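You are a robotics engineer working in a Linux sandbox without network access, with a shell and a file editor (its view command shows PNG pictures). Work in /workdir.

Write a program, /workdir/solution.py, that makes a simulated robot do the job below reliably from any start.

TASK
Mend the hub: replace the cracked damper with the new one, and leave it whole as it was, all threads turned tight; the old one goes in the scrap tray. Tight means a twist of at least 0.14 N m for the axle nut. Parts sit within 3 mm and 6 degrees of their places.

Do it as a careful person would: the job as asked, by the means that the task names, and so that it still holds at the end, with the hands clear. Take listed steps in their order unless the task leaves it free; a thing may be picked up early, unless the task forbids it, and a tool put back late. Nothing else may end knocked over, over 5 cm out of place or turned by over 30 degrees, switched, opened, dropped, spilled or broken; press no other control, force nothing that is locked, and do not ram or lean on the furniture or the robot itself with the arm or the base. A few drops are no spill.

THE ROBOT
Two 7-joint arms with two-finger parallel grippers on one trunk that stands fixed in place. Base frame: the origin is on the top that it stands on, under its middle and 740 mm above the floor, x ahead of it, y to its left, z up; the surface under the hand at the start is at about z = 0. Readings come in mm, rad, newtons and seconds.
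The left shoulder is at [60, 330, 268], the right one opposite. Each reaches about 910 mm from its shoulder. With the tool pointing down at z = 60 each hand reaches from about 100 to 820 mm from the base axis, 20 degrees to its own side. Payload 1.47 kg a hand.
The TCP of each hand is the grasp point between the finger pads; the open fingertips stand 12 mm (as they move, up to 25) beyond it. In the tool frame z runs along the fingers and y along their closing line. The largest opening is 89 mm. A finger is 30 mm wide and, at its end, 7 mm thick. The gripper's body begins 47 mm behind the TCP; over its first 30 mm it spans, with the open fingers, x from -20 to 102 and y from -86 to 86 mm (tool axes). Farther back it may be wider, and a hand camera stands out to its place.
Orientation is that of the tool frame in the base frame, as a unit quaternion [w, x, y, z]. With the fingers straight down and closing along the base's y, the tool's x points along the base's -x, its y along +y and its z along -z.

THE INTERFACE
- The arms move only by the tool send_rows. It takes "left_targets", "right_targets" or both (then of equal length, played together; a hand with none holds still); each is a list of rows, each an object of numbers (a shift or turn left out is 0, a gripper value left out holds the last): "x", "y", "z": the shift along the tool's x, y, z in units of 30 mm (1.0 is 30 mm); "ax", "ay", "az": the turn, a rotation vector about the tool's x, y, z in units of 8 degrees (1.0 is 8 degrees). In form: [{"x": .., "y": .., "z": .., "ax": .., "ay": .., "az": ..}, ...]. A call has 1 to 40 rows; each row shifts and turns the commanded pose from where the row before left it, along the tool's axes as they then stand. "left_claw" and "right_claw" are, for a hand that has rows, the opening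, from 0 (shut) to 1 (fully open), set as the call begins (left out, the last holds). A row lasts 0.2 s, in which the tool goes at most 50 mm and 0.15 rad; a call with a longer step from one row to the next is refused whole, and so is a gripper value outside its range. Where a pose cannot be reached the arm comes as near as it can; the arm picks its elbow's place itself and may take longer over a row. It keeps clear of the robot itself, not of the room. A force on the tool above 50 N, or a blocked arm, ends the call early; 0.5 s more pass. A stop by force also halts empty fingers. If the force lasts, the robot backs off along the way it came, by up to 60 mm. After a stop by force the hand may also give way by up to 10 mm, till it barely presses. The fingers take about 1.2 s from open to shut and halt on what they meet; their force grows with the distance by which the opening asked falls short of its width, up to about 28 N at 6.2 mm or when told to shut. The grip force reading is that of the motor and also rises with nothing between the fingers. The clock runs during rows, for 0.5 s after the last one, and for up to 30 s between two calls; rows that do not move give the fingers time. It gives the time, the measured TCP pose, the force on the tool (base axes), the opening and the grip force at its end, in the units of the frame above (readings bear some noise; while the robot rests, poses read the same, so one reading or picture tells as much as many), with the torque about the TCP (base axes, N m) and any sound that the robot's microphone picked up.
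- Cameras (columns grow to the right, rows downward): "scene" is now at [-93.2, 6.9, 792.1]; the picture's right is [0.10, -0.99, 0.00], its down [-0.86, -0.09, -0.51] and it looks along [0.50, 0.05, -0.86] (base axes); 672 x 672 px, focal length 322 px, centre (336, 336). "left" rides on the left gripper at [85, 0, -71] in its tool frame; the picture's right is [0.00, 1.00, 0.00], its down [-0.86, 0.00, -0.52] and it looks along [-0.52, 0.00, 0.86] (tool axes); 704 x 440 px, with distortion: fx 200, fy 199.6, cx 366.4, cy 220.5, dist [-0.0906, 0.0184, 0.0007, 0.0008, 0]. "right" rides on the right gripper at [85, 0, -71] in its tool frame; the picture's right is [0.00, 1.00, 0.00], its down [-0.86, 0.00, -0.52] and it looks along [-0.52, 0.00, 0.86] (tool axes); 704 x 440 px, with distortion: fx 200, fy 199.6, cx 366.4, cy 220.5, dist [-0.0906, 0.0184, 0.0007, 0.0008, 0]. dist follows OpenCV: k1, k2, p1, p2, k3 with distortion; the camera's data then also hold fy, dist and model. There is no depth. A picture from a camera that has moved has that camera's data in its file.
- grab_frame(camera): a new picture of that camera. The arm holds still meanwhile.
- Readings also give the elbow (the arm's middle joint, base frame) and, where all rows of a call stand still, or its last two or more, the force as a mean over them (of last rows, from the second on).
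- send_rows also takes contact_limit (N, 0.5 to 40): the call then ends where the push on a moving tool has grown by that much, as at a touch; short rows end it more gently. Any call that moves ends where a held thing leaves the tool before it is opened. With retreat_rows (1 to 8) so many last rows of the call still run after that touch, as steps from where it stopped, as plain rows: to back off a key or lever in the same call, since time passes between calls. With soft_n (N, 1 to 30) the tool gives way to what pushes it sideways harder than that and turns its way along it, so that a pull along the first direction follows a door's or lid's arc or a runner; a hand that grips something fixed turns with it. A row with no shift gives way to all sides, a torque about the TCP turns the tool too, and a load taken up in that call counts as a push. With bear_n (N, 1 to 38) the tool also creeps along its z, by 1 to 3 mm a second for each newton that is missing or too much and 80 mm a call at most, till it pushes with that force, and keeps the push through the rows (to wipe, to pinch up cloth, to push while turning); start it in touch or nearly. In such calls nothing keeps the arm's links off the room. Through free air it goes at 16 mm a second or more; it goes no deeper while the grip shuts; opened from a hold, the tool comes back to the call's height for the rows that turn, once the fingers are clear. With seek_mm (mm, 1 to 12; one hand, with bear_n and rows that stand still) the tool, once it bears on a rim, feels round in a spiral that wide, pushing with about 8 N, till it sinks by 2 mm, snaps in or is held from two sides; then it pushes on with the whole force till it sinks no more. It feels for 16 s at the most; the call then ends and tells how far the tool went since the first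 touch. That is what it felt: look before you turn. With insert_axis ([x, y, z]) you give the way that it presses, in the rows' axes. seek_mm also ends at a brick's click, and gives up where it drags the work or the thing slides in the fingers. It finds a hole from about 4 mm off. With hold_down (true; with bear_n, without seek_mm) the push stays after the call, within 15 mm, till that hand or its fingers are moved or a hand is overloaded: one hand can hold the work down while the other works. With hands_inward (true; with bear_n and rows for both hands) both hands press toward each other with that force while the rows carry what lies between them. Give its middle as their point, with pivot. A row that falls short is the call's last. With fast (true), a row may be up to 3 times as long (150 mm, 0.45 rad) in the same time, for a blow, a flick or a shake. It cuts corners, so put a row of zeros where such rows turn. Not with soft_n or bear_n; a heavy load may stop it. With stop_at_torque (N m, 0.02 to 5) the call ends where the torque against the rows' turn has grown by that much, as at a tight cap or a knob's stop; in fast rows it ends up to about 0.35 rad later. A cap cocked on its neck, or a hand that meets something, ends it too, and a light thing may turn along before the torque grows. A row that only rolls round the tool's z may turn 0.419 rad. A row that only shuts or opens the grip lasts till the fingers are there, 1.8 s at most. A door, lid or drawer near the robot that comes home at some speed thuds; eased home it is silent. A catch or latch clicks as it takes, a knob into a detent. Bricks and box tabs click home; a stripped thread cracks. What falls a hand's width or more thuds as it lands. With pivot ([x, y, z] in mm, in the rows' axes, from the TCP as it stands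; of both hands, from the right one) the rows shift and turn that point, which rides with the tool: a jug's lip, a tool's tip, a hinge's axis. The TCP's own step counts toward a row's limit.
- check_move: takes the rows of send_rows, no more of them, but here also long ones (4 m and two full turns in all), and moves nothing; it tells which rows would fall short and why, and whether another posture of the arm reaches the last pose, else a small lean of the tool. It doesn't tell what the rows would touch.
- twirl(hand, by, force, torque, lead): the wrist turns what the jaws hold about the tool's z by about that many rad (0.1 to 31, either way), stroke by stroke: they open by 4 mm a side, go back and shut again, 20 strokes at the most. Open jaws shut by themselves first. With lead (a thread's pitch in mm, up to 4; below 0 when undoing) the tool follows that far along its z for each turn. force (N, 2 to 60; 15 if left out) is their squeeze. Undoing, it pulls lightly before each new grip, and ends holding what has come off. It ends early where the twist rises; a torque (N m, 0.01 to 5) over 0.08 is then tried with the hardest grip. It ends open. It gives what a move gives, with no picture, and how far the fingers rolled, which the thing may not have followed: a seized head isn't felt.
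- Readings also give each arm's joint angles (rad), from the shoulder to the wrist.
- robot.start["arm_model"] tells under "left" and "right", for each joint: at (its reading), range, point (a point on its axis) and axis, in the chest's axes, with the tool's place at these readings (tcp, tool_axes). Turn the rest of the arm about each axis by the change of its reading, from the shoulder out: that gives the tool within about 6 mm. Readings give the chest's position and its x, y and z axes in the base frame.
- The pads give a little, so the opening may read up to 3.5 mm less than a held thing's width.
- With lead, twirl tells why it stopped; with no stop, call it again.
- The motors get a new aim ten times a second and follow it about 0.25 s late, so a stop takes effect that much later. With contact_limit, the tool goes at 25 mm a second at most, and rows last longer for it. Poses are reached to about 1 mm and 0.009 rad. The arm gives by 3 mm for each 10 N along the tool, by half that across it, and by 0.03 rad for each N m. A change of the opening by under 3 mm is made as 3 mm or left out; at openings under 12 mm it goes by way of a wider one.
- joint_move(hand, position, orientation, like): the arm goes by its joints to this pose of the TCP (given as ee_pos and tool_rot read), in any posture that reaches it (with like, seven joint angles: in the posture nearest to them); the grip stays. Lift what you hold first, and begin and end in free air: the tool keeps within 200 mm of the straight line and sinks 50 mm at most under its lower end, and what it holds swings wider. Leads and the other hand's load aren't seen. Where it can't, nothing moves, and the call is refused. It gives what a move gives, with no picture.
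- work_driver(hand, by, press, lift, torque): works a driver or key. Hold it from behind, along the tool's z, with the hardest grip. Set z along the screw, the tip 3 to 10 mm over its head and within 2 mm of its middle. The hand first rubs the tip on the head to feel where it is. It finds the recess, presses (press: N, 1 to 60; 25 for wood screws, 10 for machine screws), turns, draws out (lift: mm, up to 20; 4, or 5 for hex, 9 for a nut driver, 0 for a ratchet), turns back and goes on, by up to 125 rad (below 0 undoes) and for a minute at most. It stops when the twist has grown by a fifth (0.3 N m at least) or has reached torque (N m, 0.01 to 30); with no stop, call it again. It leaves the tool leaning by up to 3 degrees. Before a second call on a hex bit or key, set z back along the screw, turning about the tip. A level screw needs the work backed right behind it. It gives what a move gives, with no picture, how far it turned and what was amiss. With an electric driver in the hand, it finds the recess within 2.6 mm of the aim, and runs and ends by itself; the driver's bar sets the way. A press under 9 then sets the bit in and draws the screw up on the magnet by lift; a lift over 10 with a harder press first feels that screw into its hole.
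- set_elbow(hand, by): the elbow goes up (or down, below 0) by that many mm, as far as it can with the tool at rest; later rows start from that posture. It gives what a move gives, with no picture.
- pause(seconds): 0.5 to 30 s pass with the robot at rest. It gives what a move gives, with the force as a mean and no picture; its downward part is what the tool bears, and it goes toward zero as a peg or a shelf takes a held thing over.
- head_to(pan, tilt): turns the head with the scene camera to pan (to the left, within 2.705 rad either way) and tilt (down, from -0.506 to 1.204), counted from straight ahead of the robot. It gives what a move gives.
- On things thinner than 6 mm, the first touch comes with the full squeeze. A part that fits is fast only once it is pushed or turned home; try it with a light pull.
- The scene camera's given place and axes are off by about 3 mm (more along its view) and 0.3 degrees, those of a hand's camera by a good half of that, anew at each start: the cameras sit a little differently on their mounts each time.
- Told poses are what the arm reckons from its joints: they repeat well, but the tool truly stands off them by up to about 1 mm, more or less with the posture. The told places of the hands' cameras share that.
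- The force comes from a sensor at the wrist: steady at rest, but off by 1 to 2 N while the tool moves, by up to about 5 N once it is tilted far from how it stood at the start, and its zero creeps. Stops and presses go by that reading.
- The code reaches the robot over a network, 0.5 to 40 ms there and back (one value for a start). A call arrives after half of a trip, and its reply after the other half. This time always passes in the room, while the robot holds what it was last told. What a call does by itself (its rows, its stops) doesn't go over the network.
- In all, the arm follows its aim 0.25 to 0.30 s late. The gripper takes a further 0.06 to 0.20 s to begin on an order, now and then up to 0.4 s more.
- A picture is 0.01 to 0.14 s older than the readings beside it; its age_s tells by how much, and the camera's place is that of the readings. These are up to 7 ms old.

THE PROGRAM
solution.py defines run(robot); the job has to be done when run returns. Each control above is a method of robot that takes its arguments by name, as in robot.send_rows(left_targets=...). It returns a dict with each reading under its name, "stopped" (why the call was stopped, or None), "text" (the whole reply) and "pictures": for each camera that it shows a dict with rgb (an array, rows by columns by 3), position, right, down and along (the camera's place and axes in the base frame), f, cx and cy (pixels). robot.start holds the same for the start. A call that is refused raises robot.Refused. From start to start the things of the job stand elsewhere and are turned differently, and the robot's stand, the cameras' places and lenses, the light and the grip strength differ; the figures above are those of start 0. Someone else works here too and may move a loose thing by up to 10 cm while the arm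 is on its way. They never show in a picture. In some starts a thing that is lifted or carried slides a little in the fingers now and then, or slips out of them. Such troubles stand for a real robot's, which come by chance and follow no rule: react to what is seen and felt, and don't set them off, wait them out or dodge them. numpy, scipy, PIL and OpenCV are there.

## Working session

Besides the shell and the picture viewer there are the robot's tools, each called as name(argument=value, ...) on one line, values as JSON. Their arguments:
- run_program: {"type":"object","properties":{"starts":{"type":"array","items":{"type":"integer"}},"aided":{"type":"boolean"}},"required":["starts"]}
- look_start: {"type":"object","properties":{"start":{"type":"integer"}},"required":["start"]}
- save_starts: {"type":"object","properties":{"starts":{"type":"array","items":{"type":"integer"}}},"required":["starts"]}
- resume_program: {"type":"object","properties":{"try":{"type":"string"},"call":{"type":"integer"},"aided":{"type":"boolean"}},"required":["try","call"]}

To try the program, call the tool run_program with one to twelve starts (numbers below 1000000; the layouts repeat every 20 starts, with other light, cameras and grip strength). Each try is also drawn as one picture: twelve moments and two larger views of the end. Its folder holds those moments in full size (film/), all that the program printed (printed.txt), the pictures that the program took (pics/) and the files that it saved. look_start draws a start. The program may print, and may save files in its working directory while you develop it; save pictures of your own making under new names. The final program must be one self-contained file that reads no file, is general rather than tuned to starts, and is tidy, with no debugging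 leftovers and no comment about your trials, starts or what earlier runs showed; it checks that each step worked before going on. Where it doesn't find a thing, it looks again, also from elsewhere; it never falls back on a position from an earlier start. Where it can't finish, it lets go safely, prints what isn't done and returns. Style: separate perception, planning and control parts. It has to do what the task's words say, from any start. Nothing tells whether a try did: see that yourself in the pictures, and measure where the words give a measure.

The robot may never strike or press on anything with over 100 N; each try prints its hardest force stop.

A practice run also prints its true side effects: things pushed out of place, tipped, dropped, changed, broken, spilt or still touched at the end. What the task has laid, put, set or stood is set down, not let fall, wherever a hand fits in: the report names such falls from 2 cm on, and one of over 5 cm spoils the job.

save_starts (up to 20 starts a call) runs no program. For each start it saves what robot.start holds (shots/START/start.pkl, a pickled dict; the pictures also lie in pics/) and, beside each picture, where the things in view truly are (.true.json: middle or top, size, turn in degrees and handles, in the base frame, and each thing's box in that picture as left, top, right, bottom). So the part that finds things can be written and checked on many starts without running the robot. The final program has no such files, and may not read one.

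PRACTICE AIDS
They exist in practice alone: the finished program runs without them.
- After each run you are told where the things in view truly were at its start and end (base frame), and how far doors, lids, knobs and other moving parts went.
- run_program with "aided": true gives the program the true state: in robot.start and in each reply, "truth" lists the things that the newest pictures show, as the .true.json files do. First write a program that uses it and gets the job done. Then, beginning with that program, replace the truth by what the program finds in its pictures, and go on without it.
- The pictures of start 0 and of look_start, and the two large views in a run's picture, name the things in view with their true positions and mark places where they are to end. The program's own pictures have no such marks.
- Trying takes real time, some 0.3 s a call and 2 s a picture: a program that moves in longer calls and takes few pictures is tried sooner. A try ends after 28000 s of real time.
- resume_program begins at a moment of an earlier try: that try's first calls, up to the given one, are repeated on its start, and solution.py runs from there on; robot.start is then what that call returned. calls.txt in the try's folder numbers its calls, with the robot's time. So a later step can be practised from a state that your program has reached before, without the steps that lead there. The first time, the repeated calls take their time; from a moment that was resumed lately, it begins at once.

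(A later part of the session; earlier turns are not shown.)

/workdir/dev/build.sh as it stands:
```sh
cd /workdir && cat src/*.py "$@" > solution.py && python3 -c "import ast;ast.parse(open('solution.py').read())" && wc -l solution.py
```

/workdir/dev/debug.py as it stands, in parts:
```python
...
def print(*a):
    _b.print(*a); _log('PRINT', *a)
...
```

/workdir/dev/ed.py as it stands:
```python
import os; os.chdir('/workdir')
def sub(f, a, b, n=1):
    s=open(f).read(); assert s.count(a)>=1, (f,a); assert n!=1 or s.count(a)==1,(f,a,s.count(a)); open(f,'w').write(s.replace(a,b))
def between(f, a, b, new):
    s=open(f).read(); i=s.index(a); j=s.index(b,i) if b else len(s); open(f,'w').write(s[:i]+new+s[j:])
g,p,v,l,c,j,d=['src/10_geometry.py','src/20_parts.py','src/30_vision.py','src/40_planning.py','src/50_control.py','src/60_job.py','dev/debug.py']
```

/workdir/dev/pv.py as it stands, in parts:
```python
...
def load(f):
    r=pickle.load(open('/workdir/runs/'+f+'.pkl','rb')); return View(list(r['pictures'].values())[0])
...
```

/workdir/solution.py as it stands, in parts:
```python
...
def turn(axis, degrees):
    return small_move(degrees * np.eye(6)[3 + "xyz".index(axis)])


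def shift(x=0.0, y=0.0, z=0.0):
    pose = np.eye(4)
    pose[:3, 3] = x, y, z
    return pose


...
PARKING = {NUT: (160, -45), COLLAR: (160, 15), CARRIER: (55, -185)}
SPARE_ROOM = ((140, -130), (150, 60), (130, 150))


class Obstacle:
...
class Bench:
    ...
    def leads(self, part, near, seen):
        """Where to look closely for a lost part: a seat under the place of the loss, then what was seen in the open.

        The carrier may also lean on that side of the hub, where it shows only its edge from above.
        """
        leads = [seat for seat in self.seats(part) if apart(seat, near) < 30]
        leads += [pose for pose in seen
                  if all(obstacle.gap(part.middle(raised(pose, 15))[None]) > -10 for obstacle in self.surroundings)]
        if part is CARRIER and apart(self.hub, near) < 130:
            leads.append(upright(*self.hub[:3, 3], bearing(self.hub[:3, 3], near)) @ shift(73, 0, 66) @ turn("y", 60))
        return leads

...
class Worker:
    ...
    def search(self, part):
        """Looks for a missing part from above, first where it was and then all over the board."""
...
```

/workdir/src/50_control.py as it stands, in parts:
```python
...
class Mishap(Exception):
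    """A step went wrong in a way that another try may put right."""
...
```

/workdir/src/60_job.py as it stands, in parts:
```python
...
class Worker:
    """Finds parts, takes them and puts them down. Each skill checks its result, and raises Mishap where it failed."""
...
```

```bash
cd /workdir && grep -n "PRINT\|locate\|=====\|FORCED\|plan .*('\|held\|left the tool" runs/050_start19/log.txt | cut -c1-200 | sed -n 14,110p
```

```text
133:[323] plan (283.9,-105.2,92.0 h-0.2 t0.0) ('right', '(283.9,-105.2,155.3 h-0.2 t0.0)', 47.5, 0.23)
146:[336] FORCED DROP sprocket carrier (303.1,-176.1,198.9 h0.0 t0.0) 74
148:[337] PRINT Mishap: the sprocket carrier slipped out of the fingers.
153:[340] ===== take off the sprocket carrier
166:[362] locate sprocket carrier lead [ 324. -355.   38.] (324.1,-352.7,66.6 h12.5 t0.0) mid [ 324.1 -352.7   39.1] up [-0. -0. -1.] tilt 180 m 0.63 TRUE 324,-353,12/40 h102 t180 6s
168:[362] plan (324.1,-352.7,66.6 h12.5 t0.0) ('right', '(324.1,-352.7,71.0 h12.5 t0.0)', 26.0, 0.23)
193:[404] held sprocket carrier exp (283.8,-104.5,197.7 h0.3 t0.2) -> (282.7,-103.8,197.9 h0.4 t0.2) m 0.72 TRUE 283,-104,198/226 h-89 t0
202:[417] plan (284.5,-104.5,91.9 h0.8 t0.0) ('right', '(284.5,-104.5,155.3 h0.8 t0.0)', 47.5, 0.23)
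217:[436] held sprocket carrier exp (343.3,-288.6,33.1 h0.1 t0.2) -> (343.9,-288.9,33.1 h-0.0 t0.2) m 0.70 TRUE 344,-289,32/60 h-90 t0
224:[442] ===== find the cracked damper
229:[445] ===== put the cracked damper in the tray
231:[445] plan (255.6,-133.3,88.0 h-134.9 t0.0) ('left', '(245.8,-143.2,122.3 h45.1 t0.0)', 70.0, 1.98)
246:[464] held cracked damper exp (375.1,226.6,56.6 h-89.9 t0.2) -> (375.1,226.6,56.7 h-89.8 t0.3) m 0.64 TRUE 375,227,56/69 h-90 t0
254:[471] ===== fit the new damper
256:[471] plan (371.6,31.2,12.1 h134.8 t0.0) ('right', '(361.7,41.2,46.4 h-45.2 t0.0)', 70.0, 1.86)
267:[488]    . send_ r 23  (360.5,39.6,236.8 h-44.6 t0.3) F [0.4, -0.3, 0.0] Tz 0.0 w 55.1 J -0.1 0.0 1.0 2.0 -0.0 1.1 1.7 e 101 -290 560 STOP stopped in row 7 (right hand): the held thing left the to
269:[490] PRINT Mishap: the new damper slipped out of the fingers.
273:[493] ===== fit the new damper
287:[541] locate new damper lead [ 226. -133.  131.] None  TRUE 255,-77,88/100 h135 t0 16s
296:[577] locate new damper lead [337.  -1.  25.] (337.0,-0.9,36.7 h132.4 t0.0) mid [337.   -0.9  24.7] up [-0.  0. -1.] tilt 180 m 0.68 TRUE 337,-1,12/24 h133 t180 12s
301:[577] plan (337.0,-0.9,36.7 h132.4 t0.0) ('left', '(321.9,15.6,35.3 h-47.6 t60.0)', 70.0, 6.78)
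303:[577] plan (453.8,10.9,36.0 h-0.2 t0.0) ('left', '(456.2,10.9,35.5 h-0.2 t45.0)', 70.0, 3.08)
305:[577] plan (453.8,10.9,36.0 h29.8 t0.0) ('left', '(458.5,13.6,35.5 h-150.2 t30.0)', 70.0, 3.39)
307:[577] plan (453.8,10.9,36.0 h59.8 t0.0) ('right', '(455.0,13.0,35.5 h59.8 t45.0)', 70.0, 3.15)
309:[577] plan (453.8,10.9,36.0 h89.8 t0.0) ('right', '(453.8,10.4,34.7 h89.8 t60.0)', 70.0, 3.17)
311:[577] plan (453.8,10.9,36.0 h119.8 t0.0) ('right', '(451.1,15.7,35.5 h-60.2 t30.0)', 70.0, 3.64)
313:[577] plan (453.8,10.9,36.0 h149.8 t0.0) ('right', '(449.1,13.7,35.5 h-30.2 t30.0)', 70.0, 3.46)
315:[577] plan (453.8,10.9,36.0 h179.8 t0.0) ('left', '(448.4,11.0,35.5 h-0.2 t30.0)', 70.0, 3.37)
317:[577] plan (453.8,10.9,36.0 h-150.2 t0.0) ('left', '(451.7,9.8,35.5 h29.8 t45.0)', 70.0, 2.99)
319:[577] plan (453.8,10.9,36.0 h-120.2 t0.0) ('left', '(454.1,11.4,34.7 h-120.2 t60.0)', 70.0, 3.05)
321:[577] plan (453.8,10.9,36.0 h-90.2 t0.0) ('left', '(453.8,11.5,34.7 h-90.2 t60.0)', 70.0, 3.01)
323:[577] plan (453.8,10.9,36.0 h-60.2 t0.0) ('left', '(453.5,11.4,34.7 h-60.2 t60.0)', 70.0, 2.99)
325:[577] plan (453.8,10.9,36.0 h-30.2 t0.0) ('left', '(453.4,11.2,34.7 h-30.2 t60.0)', 70.0, 3.01)
327:[577] plan (453.8,10.9,36.0 h-0.2 t0.0) ('left', '(456.2,10.9,35.5 h-0.2 t45.0)', 70.0, 3.08)
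329:[577] plan (453.8,10.9,36.0 h29.8 t0.0) ('left', '(458.5,13.6,35.5 h-150.2 t30.0)', 70.0, 3.39)
331:[577] plan (453.8,10.9,36.0 h59.8 t0.0) ('right', '(455.0,13.0,35.5 h59.8 t45.0)', 70.0, 3.15)
333:[577] plan (453.8,10.9,36.0 h89.8 t0.0) ('right', '(453.8,10.4,34.7 h89.8 t60.0)', 70.0, 3.17)
335:[577] plan (453.8,10.9,36.0 h119.8 t0.0) ('right', '(451.1,15.7,35.5 h-60.2 t30.0)', 70.0, 3.64)
337:[577] plan (453.8,10.9,36.0 h149.8 t0.0) ('right', '(449.1,13.7,35.5 h-30.2 t30.0)', 70.0, 3.46)
339:[577] plan (453.8,10.9,36.0 h179.8 t0.0) ('left', '(448.4,11.0,35.5 h-0.2 t30.0)', 70.0, 3.37)
341:[577] plan (453.8,10.9,36.0 h-150.2 t0.0) ('left', '(451.7,9.8,35.5 h29.8 t45.0)', 70.0, 2.99)
343:[577] plan (453.8,10.9,36.0 h-120.2 t0.0) ('left', '(454.1,11.4,34.7 h-120.2 t60.0)', 70.0, 3.05)
345:[577] plan (453.8,10.9,36.0 h-90.2 t0.0) ('left', '(453.8,11.5,34.7 h-90.2 t60.0)', 70.0, 3.01)
347:[577] plan (453.8,10.9,36.0 h-60.2 t0.0) ('left', '(453.5,11.4,34.7 h-60.2 t60.0)', 70.0, 2.99)
349:[577] plan (453.8,10.9,36.0 h-30.2 t0.0) ('left', '(453.4,11.2,34.7 h-30.2 t60.0)', 70.0, 3.01)
351:[577] plan (414.0,61.1,36.0 h-0.2 t0.0) ('left', '(413.4,61.1,34.7 h-0.2 t60.0)', 70.0, 3.04)
353:[577] plan (414.0,61.1,36.0 h29.8 t0.0) ('left', '(416.0,62.3,35.5 h29.8 t45.0)', 70.0, 3.09)
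355:[577] plan (414.0,61.1,36.0 h59.8 t0.0) ('left', '(416.7,65.8,35.5 h-120.2 t30.0)', 70.0, 3.28)
357:[577] plan (414.0,61.1,36.0 h89.8 t0.0) ('right', '(414.0,63.5,35.5 h89.8 t45.0)', 70.0, 3.16)
359:[577] plan (414.0,61.1,36.0 h119.8 t0.0) ('left', '(411.3,65.8,35.5 h-60.2 t30.0)', 70.0, 3.24)
361:[577] plan (414.0,61.1,36.0 h149.8 t0.0) ('right', '(411.9,62.3,35.5 h-30.2 t45.0)', 70.0, 2.99)
363:[577] plan (414.0,61.1,36.0 h179.8 t0.0) ('left', '(411.6,61.1,35.5 h-0.2 t45.0)', 70.0, 3.0)
365:[577] plan (414.0,61.1,36.0 h-150.2 t0.0) ('left', '(411.9,59.9,35.5 h29.8 t45.0)', 70.0, 2.95)
367:[577] plan (414.0,61.1,36.0 h-120.2 t0.0) ('left', '(412.8,59.0,35.5 h-120.2 t45.0)', 70.0, 3.13)
369:[577] plan (414.0,61.1,36.0 h-90.2 t0.0) ('left', '(414.0,61.6,34.7 h-90.2 t60.0)', 70.0, 3.03)
371:[577] plan (414.0,61.1,36.0 h-60.2 t0.0) ('left', '(413.7,61.5,34.7 h-60.2 t60.0)', 70.0, 3.07)
373:[577] plan (414.0,61.1,36.0 h-30.2 t0.0) ('left', '(413.5,61.3,34.7 h-30.2 t60.0)', 70.0, 3.0)
374:[577] plan (337.0,-0.9,36.7 h132.4 t0.0) ('left', '(348.7,9.8,40.5 h-137.6 t45.0)', 34.0, 4.3)
383:[616] PRINT Mishap: the fingers met something on the way down to the new damper.
388:[624] ===== fit the new damper
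400:[666] locate new damper lead [360. -43.  43.] None  TRUE 337,-1,12/24 h133 t180 13s
407:[694] locate new damper lead [361. -87.  46.] None  TRUE 313,-76,88/100 h46 t0 12s
415:[724] locate new damper lead [350.  17.  47.] (336.4,-0.9,35.9 h132.6 t0.0) mid [336.4  -0.9  23.9] up [-0.  0. -1.] tilt 180 m 0.69 TRUE 337,-1,12/24 h133 t180 11s
421:[724] plan (336.4,-0.9,35.9 h132.6 t0.0) ('left', '(348.1,9.8,39.7 h42.6 t45.0)', 34.0, np.float64(8.2))
423:[724] plan (453.8,10.9,36.0 h-0.2 t0.0) ('left', '(456.2,10.9,35.5 h-0.2 t45.0)', 70.0, 3.08)
425:[724] plan (453.8,10.9,36.0 h29.8 t0.0) ('left', '(458.5,13.6,35.5 h-150.2 t30.0)', 70.0, 3.43)
427:[724] plan (453.8,10.9,36.0 h59.8 t0.0) ('right', '(455.0,13.0,35.5 h59.8 t45.0)', 70.0, 3.15)
429:[724] plan (453.8,10.9,36.0 h89.8 t0.0) ('right', '(453.8,10.4,34.7 h89.8 t60.0)', 70.0, 3.18)
431:[724] plan (453.8,10.9,36.0 h119.8 t0.0) ('right', '(451.1,15.7,35.5 h-60.2 t30.0)', 70.0, 3.67)
433:[724] plan (453.8,10.9,36.0 h149.8 t0.0) ('right', '(449.1,13.7,35.5 h-30.2 t30.0)', 70.0, 3.5)
435:[724] plan (453.8,10.9,36.0 h179.8 t0.0) ('left', '(448.4,11.0,35.5 h-0.2 t30.0)', 70.0, 3.37)
437:[724] plan (453.8,10.9,36.0 h-150.2 t0.0) ('left', '(451.7,9.8,35.5 h29.8 t45.0)', 70.0, 2.99)
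439:[724] plan (453.8,10.9,36.0 h-120.2 t0.0) ('left', '(454.1,11.4,34.7 h-120.2 t60.0)', 70.0, 3.05)
441:[724] plan (453.8,10.9,36.0 h-90.2 t0.0) ('left', '(453.8,11.5,34.7 h-90.2 t60.0)', 70.0, 3.0)
443:[724] plan (453.8,10.9,36.0 h-60.2 t0.0) ('left', '(453.5,11.4,34.7 h-60.2 t60.0)', 70.0, 2.99)
445:[724] plan (453.8,10.9,36.0 h-30.2 t0.0) ('left', '(453.4,11.2,34.7 h-30.2 t60.0)', 70.0, 3.01)
447:[724] plan (453.8,10.9,36.0 h-0.2 t0.0) ('left', '(456.2,10.9,35.5 h-0.2 t45.0)', 70.0, 3.08)
449:[724] plan (453.8,10.9,36.0 h29.8 t0.0) ('left', '(458.5,13.6,35.5 h-150.2 t30.0)', 70.0, 3.43)
451:[724] plan (453.8,10.9,36.0 h59.8 t0.0) ('right', '(455.0,13.0,35.5 h59.8 t45.0)', 70.0, 3.15)
453:[724] plan (453.8,10.9,36.0 h89.8 t0.0) ('right', '(453.8,10.4,34.7 h89.8 t60.0)', 70.0, 3.18)
455:[724] plan (453.8,10.9,36.0 h119.8 t0.0) ('right', '(451.1,15.7,35.5 h-60.2 t30.0)', 70.0, 3.67)
457:[724] plan (453.8,10.9,36.0 h149.8 t0.0) ('right', '(449.1,13.7,35.5 h-30.2 t30.0)', 70.0, 3.5)
459:[724] plan (453.8,10.9,36.0 h179.8 t0.0) ('left', '(448.4,11.0,35.5 h-0.2 t30.0)', 70.0, 3.37)
461:[724] plan (453.8,10.9,36.0 h-150.2 t0.0) ('left', '(451.7,9.8,35.5 h29.8 t45.0)', 70.0, 2.99)
463:[724] plan (453.8,10.9,36.0 h-120.2 t0.0) ('left', '(454.1,11.4,34.7 h-120.2 t60.0)', 70.0, 3.05)
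465:[724] plan (453.8,10.9,36.0 h-90.2 t0.0) ('left', '(453.8,11.5,34.7 h-90.2 t60.0)', 70.0, 3.0)
467:[724] plan (453.8,10.9,36.0 h-60.2 t0.0) ('left', '(453.5,11.4,34.7 h-60.2 t60.0)', 70.0, 2.99)
469:[724] plan (453.8,10.9,36.0 h-30.2 t0.0) ('left', '(453.4,11.2,34.7 h-30.2 t60.0)', 70.0, 3.01)
471:[724] plan (414.0,66.1,36.0 h-0.2 t0.0) ('left', '(413.5,66.1,34.7 h-0.2 t60.0)', 70.0, 3.04)
473:[724] plan (414.0,66.1,36.0 h29.8 t0.0) ('left', '(416.1,67.3,35.5 h29.8 t45.0)', 70.0, 3.09)
475:[724] plan (414.0,66.1,36.0 h59.8 t0.0) ('left', '(416.7,70.8,35.5 h-120.2 t30.0)', 70.0, 3.27)
477:[724] plan (414.0,66.1,36.0 h89.8 t0.0) ('right', '(414.0,68.5,35.5 h89.8 t45.0)', 70.0, 3.16)
479:[724] plan (414.0,66.1,36.0 h119.8 t0.0) ('right', '(412.8,68.1,35.5 h119.8 t45.0)', 70.0, 3.24)
481:[724] plan (414.0,66.1,36.0 h149.8 t0.0) ('right', '(411.9,67.3,35.5 h-30.2 t45.0)', 70.0, 2.99)
483:[724] plan (414.0,66.1,36.0 h179.8 t0.0) ('left', '(411.6,66.1,35.5 h-0.2 t45.0)', 70.0, 3.0)
485:[724] plan (414.0,66.1,36.0 h-150.2 t0.0) ('left', '(411.9,64.9,35.5 h29.8 t45.0)', 70.0, 2.95)
487:[724] plan (414.0,66.1,36.0 h-120.2 t0.0) ('left', '(412.8,64.0,35.5 h-120.2 t45.0)', 70.0, 3.12)
```

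```bash
cd /workdir && grep -B9 -A1 "PRINT.*washer" runs/050_start12/log.txt runs/050_start19/log.txt runs/044_start90/log.txt 2>/dev/null -h | cut -c1-250; echo; grep -B9 "PRINT.*axle nut" runs/050_start19/log.txt | cut -c1-220
```

```text
[601] plan (280.7,-443.6,19.0 h-30.6 t0.0) ('right', '(280.7,-443.6,39.8 h-90.6 t0.0)', 28.0, 1.76)
[605]    . send_ r 12 {'right_claw': 0.449438202247191} (279.3,-443.9,81.6 h-90.8 t0.3) F [0.5, -0.1, -0.3] Tz 0.01 w 40.2 J -0.8 -0.6 0.4 3.0 0.3 0.7 0.9 e -6 -236 543  
[605] look 64 right (279.7,-444.9,81.7 h-90.8 t0.3)
[605] find washer near (280.7,-443.6,19.0 h-30.6 t0.0) 30 -> (280.1,-444.5,19.1 h-30.5 t0.0) m 0.85 tint [0.18 0.65] TRUE 280,-443,10/18 h-125 t23
[606]    . send_ r 1  (278.7,-444.0,74.6 h-90.6 t0.4) F [0.5, 0.2, -0.4] Tz 0.01 w 40.2 J -0.8 -0.5 0.4 3.0 0.3 0.7 0.9 e -1 -241 546  
[606] look 65 right (279.1,-445.0,74.7 h-90.6 t0.4)
[606] find washer near (280.1,-444.5,19.1 h-30.5 t0.0) 30 -> (280.2,-444.8,19.1 h-30.4 t0.0) m 0.83 tint [0.18 0.64] TRUE 280,-443,10/18 h-125 t23
[608]    . send_ r 8 {'contact_limit': 6} (279.0,-444.1,42.5 h-90.2 t0.2) F [0.2, -0.2, -0.5] Tz 0.0 w 49.7 J -0.8 -0.4 0.4 3.0 0.3 0.5 0.9 e 32 -272 559 STOP stopped in row 8 (right hand): the force on the tool changed by as much as was asked; the  
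[609]    . send_ r 1  (279.9,-443.4,85.2 h-90.6 t0.2) F [0.4, -0.4, -0.2] Tz 0.01 w 39.9 J -0.8 -0.6 0.4 3.0 0.3 0.7 0.9 e -11 -234 541  
[609] PRINT Mishap: the fingers met something on the way down to the washer.
[612]    . send_ r 12  (309.5,-458.9,330.4 h0.0 t0.3) F [0.9, -0.6, 0.3] Tz 0.0 w 39.9 J -0.4 -0.7 -0.0 2.3 -0.0 1.5 -0.5 e -71 -270 528  
--
[1502] plan (334.5,-442.3,19.0 h-30.2 t0.0) ('right', '(334.5,-442.3,39.8 h89.8 t0.0)', 28.0, 1.65)
[1506]    . send_ r 12 {'right_claw': 0.449438202247191} (333.6,-443.3,84.9 h89.7 t0.1) F [-0.2, -0.2, -0.9] Tz 0.0 w 40.9 J 0.0 -0.4 -0.5 2.8 -0.3 0.7 -1.8 e 0 -357 558  
[1506] look 146 right (334.2,-442.7,84.8 h89.7 t0.1)
[1506] find washer near (334.5,-442.3,19.0 h-30.2 t0.0) 30 -> (333.4,-443.4,19.0 h-30.2 t0.0) m 0.49 tint [0.09 0.49] TRUE 334,-442,10/19 h-121 t24
[1506]    . send_ r 1  (332.4,-443.7,76.8 h89.7 t0.1) F [0.1, -0.5, -0.9] Tz 0.0 w 40.9 J 0.0 -0.3 -0.5 2.8 -0.3 0.6 -1.8 e 8 -358 560  
[1506] look 147 right (333.0,-443.1,76.7 h89.7 t0.1)
[1506] find washer near (333.4,-443.4,19.0 h-30.2 t0.0) 30 -> (333.6,-443.2,19.0 h-29.7 t0.0) m 0.51 tint [0.09 0.51] TRUE 334,-442,10/19 h-121 t24
[1509]    . send_ r 8 {'contact_limit': 6} (333.1,-443.8,43.0 h90.1 t0.2) F [-0.3, 0.2, 0.0] Tz 0.01 w 40.9 J 0.1 -0.2 -0.5 2.9 -0.2 0.5 -1.8 e 51 -358 564 STOP stopped in row 8 (right hand): the force on the tool changed by as much as was asked; the
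[1510]    . send_ r 1  (332.2,-443.1,84.2 h90.6 t0.5) F [-0.5, -0.2, -1.0] Tz 0.01 w 40.9 J 0.0 -0.4 -0.5 2.8 -0.3 0.6 -1.8 e -2 -357 558  
[1510] PRINT Mishap: the fingers met something on the way down to the washer.
[1513]    . send_ r 11 {'right_claw': 1.0} (240.7,-180.5,225.1 h60.3 t0.5) F [-0.2, 0.1, -0.4] Tz 0.0 w 88.8 J 0.3 -0.9 0.3 2.7 0.3 1.3 -0.6 e -142 -367 483  

[1568] plan (443.7,-148.6,12.0 h-123.0 t0.0) ('right', '(443.7,-148.6,39.6 h57.0 t0.0)', 19.0, 0.94)
[1570]    . send_ r 9 {'right_claw': 0.4044943820224719} (442.5,-151.0,81.2 h56.8 t0.2) F [-0.7, -0.4, -0.5] Tz 0.01 w 34.3 J -0.2 0.1 0.6 2.4 -0.1 0.7 -0.5 e 139 -313 554  
[1570] look 157 right (443.1,-150.4,81.1 h56.8 t0.2)
[1570] find axle nut near (443.7,-148.6,12.0 h-123.0 t0.0) 30 -> (443.3,-149.3,11.9 h-123.6 t0.0) m 0.65 tint [0.17 0.64] TRUE 444,-149,12/19 h56 t0
[1571]    . send_ r 1  (441.6,-151.7,73.5 h56.2 t0.1) F [-0.4, -0.2, -0.6] Tz 0.01 w 34.3 J -0.1 0.1 0.6 2.4 -0.1 0.6 -0.5 e 144 -313 553  
[1571] look 158 right (442.2,-151.1,73.4 h56.2 t0.1)
[1571] find axle nut near (443.3,-149.3,11.9 h-123.6 t0.0) 30 -> (443.5,-148.8,11.9 h-125.2 t0.0) m 0.68 tint [0.18 0.65] TRUE 444,-149,12/19 h56 t0
[1573]    . send_ r 8 {'contact_limit': 6} (441.8,-151.5,37.7 h54.7 t0.3) F [-0.4, -0.4, 0.0] Tz 0.01 w 34.3 J -0.2 0.2 0.6 2.4 -0.3 0.5 -0.3 e 177 -320 542  
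[1574]    . send_ r 2  (442.0,-151.0,83.3 h54.6 t0.3) F [-0.3, 0.2, -0.3] Tz 0.01 w 34.3 J -0.2 0.1 0.6 2.4 -0.1 0.7 -0.4 e 138 -314 555  
[1574] PRINT Mishap: the fingers met something on the way down to the axle nut.
```

```bash
cd /workdir && awk -F'[][]' '$2>1000' runs/050_start19/log.txt | grep "PRINT\|locate\|=====\|held\|right_claw': 0.0\|left_claw': 0.0" | cut -c1-190 | head -40
```

```text
[1008] locate new damper lead [340.   3.  35.] (336.8,-1.0,36.3 h132.5 t0.0) mid [336.8  -1.   24.3] up [-0.  0. -1.] tilt 180 m 0.70 TRUE 337,-1,12/24 h133 t180 11s
[1048]    . send_ l 1 {'left_claw': 0.0} (354.0,14.7,40.1 h-137.1 t60.2) F [-0.5, 1.6, 1.5] Tz 0.29 w 32.3 J 0.5 0.6 -0.1 2.1 1.0 1.3 -2.7 e 245 244 485  
[1109] locate new damper lead [454.  10.  41.] (452.0,22.8,35.1 h-45.4 t90.0) mid [451.9  10.8  35.1] up [ 0.71  0.71 -0.  ] tilt 90 m 0.68 TRUE 452,11,-3/35 h0 t90 10s
[1130]    . send_ l 1 {'left_claw': 0.0} (453.9,10.4,52.5 h-0.5 t0.1) F [-0.3, 0.0, 0.8] Tz 0.02 w 23.1 J 0.4 0.4 0.3 2.1 -0.2 0.7 0.8 e 202 253 518  
[1184] locate new damper lead [413.  52.  40.] (426.4,66.0,30.2 h-90.2 t90.0) mid [426.4  54.   30.2] up [ 1.  0. -0.] tilt 90 m 0.70 TRUE 426,54,12/29 h177 t90 10s
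[1208]    . send_ r 1 {'right_claw': 0.0} (425.6,48.3,41.2 h89.9 t44.9) F [-0.2, -0.1, -0.8] Tz -0.01 w 70.3 J 0.4 0.4 0.2 2.2 1.6 0.5 -2.4 e 203 -249 516  
[1270] locate new damper lead [461.   3.  44.] (451.6,12.3,13.1 h151.2 t0.0) mid [451.6  12.3  25.1] up [-0.  0.  1.] tilt 0 m 0.76 TRUE 452,12,12/24 h151 t0 12s
[1294]    . send_ r 1 {'right_claw': 0.0} (439.0,18.6,48.4 h-28.7 t0.2) F [-0.4, -0.5, 2.0] Tz -0.01 w 70.3 J 0.4 0.4 0.4 2.1 -0.3 0.7 1.4 e 212 -251 512  
[1300] held new damper exp (255.9,-133.9,129.2 h-134.9 t0.4) -> (255.5,-133.7,129.2 h-135.0 t0.4) m 0.46 TRUE 256,-134,128/141 h-135 t0
[1307] ===== refit the sprocket carrier
[1316]    . send_ r 1 {'right_claw': 0.0} (343.6,-288.9,76.4 h-0.1 t0.1) F [0.5, -0.5, -0.4] Tz -0.05 w 47.2 J 0.1 -0.3 0.1 2.9 0.1 0.6 0.1 e 12 -328 562  
[1318]    . send_ r 13  (342.7,-289.0,178.7 h-0.1 t0.5) F [-0.7, 0.1, -0.6] Tz 0.01 w 18.2 J 0.1 -0.6 0.1 2.7 0.0 1.0 0.1 e -65 -334 538 STOP stopped in row 4 (right hand): the held thing le
[1320] PRINT Mishap: the sprocket carrier slipped out of the fingers.
[1322] ===== refit the sprocket carrier
[1343] locate sprocket carrier lead [ 345. -288.   41.] (344.5,-287.9,12.5 h0.0 t0.0) mid [ 344.5 -287.9   40. ] up [ 0. -0.  1.] tilt 0 m 0.69 TRUE 345,-288,12/40 h-90 t0 7s
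[1360]    . send_ r 1 {'right_claw': 0.0} (344.2,-288.0,75.6 h-0.2 t0.1) F [0.3, 1.0, -0.9] Tz 0.07 w 47.2 J 0.1 -0.3 0.1 2.9 0.1 0.6 0.1 e 14 -328 562  
[1362]    . send_ r 15  (343.8,-288.4,219.3 h-0.2 t0.2) F [0.1, -0.7, -0.9] Tz 0.0 w 37.3 J 0.1 -0.6 0.1 2.6 0.0 1.2 0.1 e -75 -336 533 STOP stopped in row 5 (right hand): the held thing lef
[1364] PRINT Mishap: the sprocket carrier slipped out of the fingers.
[1367] ===== refit the sprocket carrier
[1388] locate sprocket carrier lead [ 346. -288.   41.] (344.8,-287.9,13.1 h-0.1 t0.0) mid [ 344.8 -287.9   40.6] up [-0. -0.  1.] tilt 0 m 0.70 TRUE 345,-288,12/40 h-90 t0 8s
[1406]    . send_ r 1 {'right_claw': 0.0} (344.5,-287.8,76.0 h0.1 t0.2) F [-0.1, 0.2, 0.4] Tz 0.04 w 47.2 J 0.1 -0.3 0.1 2.9 0.1 0.6 0.1 e 14 -328 562  
[1407]    . send_ r 3  (344.1,-287.2,93.4 h0.1 t0.2) F [0.2, -0.1, -0.6] Tz 0.0 w 29.7 J 0.1 -0.4 0.1 2.9 0.1 0.7 0.1 e -5 -330 559 STOP stopped in row 3 (right hand): the held thing left th
[1409] PRINT Mishap: the sprocket carrier slipped out of the fingers.
[1412] ===== refit the sprocket carrier
[1434] locate sprocket carrier lead [ 345. -287.   41.] (344.2,-287.4,12.6 h-0.6 t0.0) mid [ 344.2 -287.4   40.1] up [0. 0. 1.] tilt 0 m 0.71 TRUE 345,-288,12/40 h-91 t0 9s
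[1453]    . send_ r 1 {'right_claw': 0.0} (344.9,-287.5,75.7 h-0.8 t0.2) F [0.5, -1.0, -0.4] Tz -0.06 w 47.2 J 0.1 -0.3 0.1 2.9 0.1 0.6 0.1 e 16 -329 562  
[1458] held sprocket carrier exp (284.1,-106.5,200.6 h-0.3 t0.2) -> (283.9,-106.8,195.0 h-0.2 t0.2) m 0.66 TRUE 284,-107,194/222 h-90 t0
[1471] ===== refit the collar
[1479]    . send_ r 1 {'right_claw': 0.0} (442.8,-90.0,41.5 h60.3 t0.3) F [0.0, -0.3, -0.3] Tz 0.0 w 21.1 J 0.3 0.3 0.3 2.3 -0.1 0.6 -0.4 e 179 -281 536  
[1484] held collar exp (283.6,-107.0,200.4 h0.9 t0.2) -> (282.7,-107.1,200.4 h0.9 t0.2) m 0.49 TRUE 283,-107,200/209 h-90 t0
[1496]    . send_ r 3 {'bear_n': 8, 'seek_mm': 3} (282.4,-106.5,175.9 h61.0 t0.9) F [0.5, -0.2, -0.1] Tz 0.01 w 20.5 J 0.4 -0.5 0.4 2.7 0.2 1.0 -0.5 e -43 -353 546 STOP stopped in row 3 (rig
[1498] ===== refit the washer
[1510] PRINT Mishap: the fingers met something on the way down to the washer.
[1513] ===== refit the washer
[1528] locate washer lead [ 333. -441.   20.] (333.7,-440.7,17.7 h0.4 t21.6) mid [ 333.7 -441.2   18.9] up [0.   0.37 0.93] tilt 22 m 0.75 TRUE 334,-442,10/19 h-121 t24 1s
[1538]    . send_ r 1 {'right_claw': 0.0} (336.2,-444.0,44.1 h61.1 t21.7) F [-0.9, 0.4, 2.5] Tz -0.02 w 27.1 J -0.1 -0.0 -0.5 2.7 0.5 0.7 -2.0 e 94 -357 562  
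[1544] held washer exp (281.4,-106.1,199.4 h1.3 t0.2) -> (280.5,-106.9,199.4 h1.4 t0.2) m 0.61 TRUE 281,-107,199/201 h-118 t3
[1568] ===== refit and tighten the axle nut
[1574] PRINT Mishap: the fingers met something on the way down to the axle nut.
[1577] ===== refit and tighten the axle nut
```

```bash
cd /workdir && for r in runs/050_start* runs/046_start* runs/04[0-2]_start*; do echo "$r $(grep 'find washer' $r/log.txt 2>/dev/null | sed 's/.*\[\([0-9]*\)\] find.*TRUE/\1/' | awk '{printf "%s:%s ", $1, $NF}') $(grep -c FORCED $r/log.txt 2>/dev/null)"; done; python3 - <<'EOF'
import pickle,glob
for run in ('050_start12','050_start19'):
    last=None
    for f in sorted(glob.glob(f'/workdir/runs/{run}/v*.pkl')):
        for t in pickle.load(open(f,'rb'))['truth']:
            if t['name']=='axle washer' and 'centre' in t and (t['centre'],t['tilt'])!=last:
                last=(t['centre'],t['tilt']); print(run,f[-8:],last)
EOF
sed -n '/take off the washer/,/take off the collar/p' runs/050_start12/log.txt | tail -14 | cut -c1-190;  sed -n '/take off the washer/,/take off the collar/p' runs/050_start19/log.txt | tail -14 | cut -c1-190
```

```text
runs/050_start12 [298]:0.26] 304:t0 601:t23 605:t23 606:t23 642:t23 643:t23  1
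runs/050_start14 [303]:0.22] 310:t0 550:t0 550:t0  1
runs/050_start19 [297]:0.21] 304:t0 1502:t24 1506:t24 1506:t24 1533:t24 1534:t24  1
runs/050_start22 [303]:0.22] 310:t0 609:t0 610:t0  1
runs/050_start24 [294]:0.21] 301:t0 500:t0 501:t0  1
runs/050_start3 [310]:0.23] 317:t0 624:t0 626:t0  1
runs/050_start45 [302]:0.23] 308:t0 587:t0 588:t0  1
runs/050_start7 [297]:0.22] 303:t0 578:t0 579:t0  1
runs/046_start10 [304]:0.21] 311:t0  1
runs/046_start14 [306]:0.23] 312:t0  1
runs/046_start16 [307]:0.23] 313:t0  1
runs/046_start22 [312]:0.24] 319:t0  1
runs/046_start24 [300]:0.19] 307:t0  1
runs/046_start45 [311]:0.23] 318:t0  1
runs/046_start50 [316]:0.21] 323:t0  1
runs/046_start61 [306]:0.23] 312:t0  1
runs/040_start47 [276]:0.17] 284:t0  1
runs/040_start50 [366]:0.23] 373:t0 799:t0 800:t0  3
runs/040_start61 313:t0 314:t0 [320]:0.24] 327:t0  2
runs/040_start62 348:t0 349:t0 [358]:0.23] 366:t0 862:t0 863:t0 900:t0 902:t0 1113:t0 1114:t0  4
runs/040_start63 544:t0 545:t0  2
runs/040_start64 463:t180 464:t180 [471]:0.23] 478:t180 1593:t180 1594:t180  4
runs/041_start63  0
runs/042_start63 721:t0 722:t0 [730]:0.23] 737:t0 936:t0 937:t0  0
050_start12 v001.pkl ([234.0, -105.0, 166.0], 0)
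050_start12 v020.pkl ([279.0, -436.0, 59.0], 0)
050_start12 v021.pkl ([281.0, -435.0, 20.0], 0)
050_start12 v028.pkl ([280.0, -442.0, 19.0], 23)
050_start12 v062.pkl ([280.0, -443.0, 18.0], 23)
050_start12 v073.pkl ([237.0, -105.0, 203.0], 3)
050_start12 v074.pkl ([235.0, -106.0, 166.0], 0)
050_start12 v081.pkl ([234.0, -106.0, 166.0], 0)
050_start19 v001.pkl ([284.0, -105.0, 166.0], 0)
050_start19 v020.pkl ([333.0, -437.0, 61.0], 0)
050_start19 v021.pkl ([334.0, -434.0, 20.0], 0)
050_start19 v028.pkl ([334.0, -441.0, 19.0], 24)
050_start19 v102.pkl ([334.0, -442.0, 19.0], 24)
050_start19 v155.pkl ([281.0, -107.0, 201.0], 3)
050_start19 v156.pkl ([284.0, -106.0, 166.0], 0)
[291]    . send_ r 1 {'right_claw': 0.0} (233.3,-105.4,185.5 h30.1 t0.4) F [-0.2, 0.1, -0.1] Tz 0.0 w 27.6 J 1.3 -0.7 -0.4 2.7 -0.3 1.1 0.6 e 48 -474 528  
[292]    . send_ r 4  (233.2,-105.3,216.9 h30.1 t0.4) F [0.3, 0.3, -0.5] Tz 0.0 w 27.6 J 1.3 -0.7 -0.4 2.6 -0.3 1.2 0.6 e 44 -481 524  
[294]    . set_e r 0 {'by': 200} (233.3,-105.3,216.6 h30.0 t0.4) F [0.4, 0.1, -0.4] Tz 0.0 w 27.6 J 1.2 -0.7 -0.2 2.6 -0.2 1.2 0.5 e 17 -466 530 STOP out of reach ['right : row 1']
[298]    . send_ r 20  (279.2,-435.6,78.2 h0.1 t0.4) F [0.3, 0.0, -0.4] Tz 0.01 w 27.6 J 0.5 -1.0 -1.2 2.9 -1.1 1.1 0.3 e -124 -493 436  
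[298] look 20 right (279.6,-436.6,78.3 h0.1 t0.4)
[298] held washer exp (279.9,-436.7,57.7 h-30.0 t0.4) -> (279.4,-435.7,57.7 h-30.0 t0.4) m 0.79 TRUE 279,-436,57/59 h-120 t0
[298] find washer rest near (281.6,-437.8,12.0 h-0.0 t0.0) 30 -> (281.6,-435.4,12.0 h-0.2 t0.0) m 0.75 tint [0.19 0.26] 
[299]    . send_ r 1  (280.4,-434.6,69.6 h0.1 t0.3) F [0.3, 0.3, -0.3] Tz 0.01 w 27.6 J 0.5 -1.0 -1.2 2.9 -1.1 1.1 0.3 e -117 -495 441  
[302]    . send_ r 14 {'contact_limit': 4.0} (280.3,-434.5,39.9 h0.1 t0.3) F [0.4, -0.2, 0.3] Tz 0.0 w 27.6 J 0.6 -0.9 -1.3 2.9 -1.2 1.0 0.4 e -96 -502 454 STOP stopped in row 12 (right hand
[303]    . send_ r 1 {'right_claw': 0.449438202247191} (280.3,-434.5,39.8 h0.1 t0.3) F [0.5, 0.0, -0.2] Tz 0.0 w 40.2 J 0.6 -0.9 -1.3 2.9 -1.2 1.0 0.4 e -96 -502 454  
[304]    . send_ r 3  (280.0,-434.5,84.8 h0.1 t0.3) F [0.5, -0.3, -0.4] Tz 0.01 w 40.2 J 0.5 -1.0 -1.1 2.9 -1.0 1.1 0.3 e -125 -490 438  
[304] look 21 right (280.4,-435.5,84.9 h0.1 t0.3)
[304] find washer near (281.6,-435.4,19.0 h-30.2 t0.0) 30 -> (280.7,-435.4,19.1 h-30.1 t0.0) m 0.97 tint [0.06 0.52] TRUE 281,-435,19/20 h-120 t0
[304] ===== take off the collar
[290]    . send_ r 1 {'right_claw': 0.0} (284.0,-105.5,185.8 h29.5 t0.4) F [0.0, -0.3, -0.1] Tz 0.0 w 27.7 J 1.4 -0.6 -0.6 2.6 -0.4 1.1 0.6 e 75 -458 536  
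[292]    . send_ r 4  (283.5,-106.1,217.0 h29.5 t0.3) F [0.3, 0.2, -0.5] Tz -0.01 w 27.7 J 1.4 -0.6 -0.6 2.5 -0.3 1.2 0.6 e 70 -467 532  
[293]    . set_e r 0 {'by': 200} (283.1,-105.8,216.8 h29.7 t0.2) F [0.5, -0.3, -0.4] Tz 0.0 w 27.7 J 1.1 -0.5 -0.2 2.6 -0.1 1.1 0.4 e 19 -429 546 STOP out of reach ['right : row 1']
[297]    . send_ r 20  (332.6,-437.5,81.1 h-0.1 t0.4) F [0.3, 0.2, -0.5] Tz 0.0 w 27.7 J 0.6 -0.6 -1.1 2.8 -0.7 0.8 0.2 e -30 -443 528  
[297] look 20 right (333.2,-436.9,81.0 h-0.1 t0.4)
[297] held washer exp (332.7,-437.0,60.3 h-29.8 t0.1) -> (332.5,-437.2,60.3 h-29.8 t0.1) m 0.72 TRUE 333,-437,60/61 h-120 t0
[297] find washer rest near (331.0,-437.1,12.0 h-0.2 t0.0) 30 -> (331.5,-434.3,12.0 h-0.4 t0.0) m 0.74 tint [0.15 0.21] 
[299]    . send_ r 1  (332.6,-434.7,70.8 h-0.5 t0.4) F [0.3, 0.2, -0.5] Tz 0.0 w 27.7 J 0.6 -0.5 -1.1 2.8 -0.7 0.7 0.2 e -18 -440 533  
[302]    . send_ r 14 {'contact_limit': 4.0} (333.4,-434.3,39.8 h-0.5 t0.4) F [1.0, 0.3, 0.5] Tz -0.01 w 27.7 J 0.7 -0.4 -1.2 2.8 -0.7 0.6 0.1 e 25 -426 548 STOP stopped in row 12 (right han
[303]    . send_ r 1 {'right_claw': 0.449438202247191} (333.4,-434.3,39.8 h-0.5 t0.4) F [0.8, 0.1, -0.5] Tz -0.01 w 39.6 J 0.7 -0.4 -1.2 2.8 -0.7 0.6 0.1 e 25 -426 548  
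[304]    . send_ r 3  (332.6,-434.1,84.9 h-0.5 t0.3) F [0.0, 0.2, -0.5] Tz -0.01 w 39.6 J 0.6 -0.6 -1.0 2.8 -0.7 0.8 0.2 e -32 -440 529  
[304] look 21 right (333.2,-433.5,84.8 h-0.5 t0.3)
[304] find washer near (331.5,-434.3,19.0 h-30.4 t0.0) 30 -> (333.3,-434.3,19.0 h-30.3 t0.0) m 0.94 tint [0.07 0.54] TRUE 334,-434,19/20 h-120 t0
[304] ===== take off the collar
```

```bash
cd /workdir && cat > dev/giveup.py <<'EOF'


# ---------------- practice only: no put-down place is ever found
def _line_up(self, hand, goals, host):
    raise Mishap(f"the {hand.load.part.name} cannot be put down as it is held")
Worker.line_up = _line_up
EOF
sh dev/build.sh dev/debug.py dev/giveup.py
```

```text
1926 solution.py
```

run_program(starts=[2], aided=true)

```text
start 2: the program ran to its end; ended at 281 s after 52 calls; force stops 0; side effects: none; picture: runs/051_start2/film.png
truly, at the start (base frame, mm): damper middle [241.0, -15.0, 24.0], turned -30.0 degrees; sprocket carrier middle [284.0, -205.0, 119.0], turned -90.0 degrees; axle collar middle [284.0, -205.0, 156.0], turned -90.0 degrees; axle washer middle [284.0, -205.0, 166.0], turned -90.0 degrees; axle nut middle [284.0, -205.0, 174.0], turned -90.0 degrees; scrap tray top [372.0, 125.0, 16.0], turned -90.0 degrees; wheel hub middle [284.0, -205.0, 98.0], turned -90.0 degrees; scrap tray middle [372.0, 125.0, 26.0], turned -90.0 degrees; hub board middle [352.0, -205.0, 10.0], turned -90.0 degrees
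truly, at the end (base frame, mm): damper middle [241.0, -15.0, 24.0], turned -30.0 degrees; damper middle [312.0, -177.0, 100.0], turned 45.0 degrees; damper middle [256.0, -177.0, 100.0], turned 135.0 degrees; sprocket carrier middle [284.0, -205.0, 119.0], turned -90.0 degrees; axle collar middle [284.0, -205.0, 156.0], turned -90.0 degrees; axle washer middle [284.0, -205.0, 166.0], turned -90.0 degrees; axle nut middle [284.0, -205.0, 181.0], turned 12.0 degrees; scrap tray top [372.0, 125.0, 16.0], turned -90.0 degrees; blue work t-shirt middle [318.0, 343.0, 43.0], its own corners (two of the hem, then the upper outer ends) [[435.0, 309.0, 2.0], [365.0, 450.0, 2.0], [314.0, 421.0, 9.0], [343.0, 301.0, 1.0]], the middle of its top edge [251.0, 447.0, 5.0], 12% lying open; yellow bullet plug middle [224.0, 566.0, 6.0], turned 180.0 degrees; red bullet plug middle [152.0, 566.0, 6.0], turned 180.0 degrees; wheel hub middle [284.0, -205.0, 98.0], turned -90.0 degrees; hub leaflet middle [631.0, -403.0, 133.0], turned -93.0 degrees; hub board middle [352.0, -205.0, 10.0], turned -90.0 degrees
Mishap: the axle nut cannot be put down as it is held.
Mishap: the axle nut cannot be put down as it is held.
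Mishap: the axle nut cannot be put down as it is held.
Mishap: the axle nut cannot be put down as it is held.
Mishap: the axle nut cannot be put down as it is held.
Mishap: the axle nut cannot be put down as it is held.
Mishap: the axle nut cannot be put down as it is held.
Mishap: the axle nut cannot be put down as it is held.
Mishap: the axle nut cannot be put down as it is held.
Mishap: the axle nut cannot be put down as it is held.
Stopped: too many mishaps. Not done: take off the axle nut; take off the washer; take off the collar; take off the sprocket carrier; find the cracked damper; put the cracked damper in the tray; fit the new damper; refit the sprocket carrier; refit the collar; refit the washer; refit and tighten the axle nut; check that the cracked damper is still in the tray; take the hands away.
Mishap: the axle nut cannot be put down as it is held.
Mishap: the axle nut cannot be put down as it is held.
Mishap: the axle nut cannot be put down as it is held.
```

```bash
cd /workdir && python3 - <<'EOF'
exec(open('/workdir/dev/ed.py').read())
sub(l,'''@ shift(73, 0, 66) @ turn("y", 60))''','''@ CARRIER_LEANING)''')
sub(l,'''SPARE_ROOM = ((140, -130), (150, 60), (130, 150))
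''','''SPARE_ROOM = ((140, -130), (150, 60), (130, 150))
CARRIER_LEANING = shift(73, 0, 66) @ turn("y", 60)  # its pose with its teeth on the board and its vanes against the hub
''')
EOF
sh dev/build.sh && cp -r src /tmp/src_052 && cp solution.py /tmp/solution_052.py
python3 -m pyflakes solution.py 2>&1 | head; python3 - <<'EOF'
import ast,re,collections
s=open('/workdir/solution.py').read(); t=ast.parse(s)
names=collections.Counter(re.findall(r'[A-Za-z_]\w*',s))
defs=[n.name for n in ast.walk(t) if isinstance(n,(ast.FunctionDef,ast.ClassDef))]+[x.id for n in t.body if isinstance(n,ast.Assign) for a in n.targets for x in ast.walk(a) if isinstance(x,ast.Name)]
print('unused:',[d for d in defs if names[d]<2]); print('longest line',max(map(len,s.split('\n'))))
print([l for l in s.split('\n') if re.search(r'open\(|pickle|truth|debug|trial run|start \d|TODO|print\(',l)])
EOF
grep -n "#" solution.py | grep -v "=====\|# ----" | cut -c1-170; python3 dev/t40.py
```

```text
1809 solution.py
python3.13: No module named pyflakes
unused: ['run']
longest line 139
['                print(f"Mishap: {mishap}.")', '        print(f"Stopped: {trouble}. Not done: {\'; \'.join(name for name, _ in steps)}.")']
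21:# Models: frames, and the shapes of the parts
274:    tool: np.ndarray              # the tool's pose in the part's frame
276:    opening: float                # with which the fingers come in
278:    slack: float = 0.0            # how far above its place the part may be let go, for the fingertips' sake
279:    feel: float = 0.0             # how much farther the fingertips go, to touch what the part lies on
306:    period: float                 # the turn after which it looks the same; 0 if it is round
307:    seat: float = 0.0             # the height of its underside on the whole hub
308:    grips: tuple = ()             # the grips with which it can be fitted
309:    spare_grips: tuple = ()       # further grips, for where it lies awkwardly
310:    attitudes: tuple = (LEVEL,)   # the ways in which it can rest, from upright to the farthest from that
311:    underside_grips: tuple = ()   # grips from which the other hand can take it over, to turn it upright
313:    squeezed: Shape = None        # its shape in the fingers, if it is soft
314:    core: Shape = None            # its round features, if it is first sought by these alone
378:OLD_DAMPER = replace(NEW_DAMPER, name="cracked damper", colour="tan", spare_grips=(),  # scrap may be put down in any way
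383:# The hub on its block, and the board. Their frame lies on the bench under the axle, with x away from the robot.
397:# Perception
654:    if part.core:  # it is large enough to be told by its edges alone
805:# Planning
808:WRIST, WRIST_OFFSET = 250.0, 76.0  # the wrist lies so far behind the TCP, and so far off the tool's axis
811:TURNING_HEIGHT = 250.0            # the hand changes its lean up here, where no two joints of the arm come in line
812:TOUCH = 1.5                       # fingertips that feel their way down may be planned this far into a surface
813:EASY = 6.0                        # the cost up to which a plan is taken without looking for another way
816:CARRIER_LEANING = shift(73, 0, 66) @ turn("y", 60)  # its pose with its teeth on the board and its vanes against the hub
849:        self.dead_ends = []       # (part, pose) where a part seemed to lie, but could not be got at
1010:    handed_on: bool = False       # whether the other hand takes it over on the way
1163:# Control
234 -55 l1.0 r1.4 r0.8 r0.3 | l2.0 r1.8 l1.9 r1.9 l2.0 r1.9 l1.9 r1.8 | r0.3 r0.8 r1.4 l1.0
234 -105 r1.0 r1.3 r0.8 r0.3 | l1.9 r1.8 l1.9 r1.8 l2.0 r2.0 l1.9 r1.8 | r0.3 r0.8 r1.3 r1.0
234 -155 r1.0 r1.3 r0.8 r0.4 | l1.9 r1.8 l2.0 r1.9 r2.1 None l1.9 r1.8 | r0.4 r0.8 r1.3 r1.0
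234 -205 r1.1 r1.3 r0.8 r0.4 | r1.9 r1.8 r2.0 r1.9 r2.3 r2.5 r2.0 r1.9 | r0.4 r0.8 r1.3 r1.0
284 -55 r1.1 r1.3 r0.8 r0.2 | l1.9 r1.8 l1.9 r1.9 l1.9 r1.8 l1.9 l1.8 | r0.2 r0.8 r1.3 r1.1
284 -105 r1.0 r1.3 r0.8 r0.2 | l1.9 r1.8 l1.9 r1.8 l2.0 r1.8 l1.9 r1.8 | r0.2 r0.8 r1.3 r1.0
284 -155 r1.0 r1.2 r0.8 r0.2 | l1.9 r1.8 l1.9 r1.8 r2.0 r1.9 l2.0 r1.8 | r0.2 r0.8 r1.2 r1.0
284 -205 r1.0 r1.2 r0.8 r0.2 | r1.9 r1.8 l2.0 r1.9 r2.0 r2.0 r2.0 r1.8 | r0.2 r0.8 r1.2 r1.0
```

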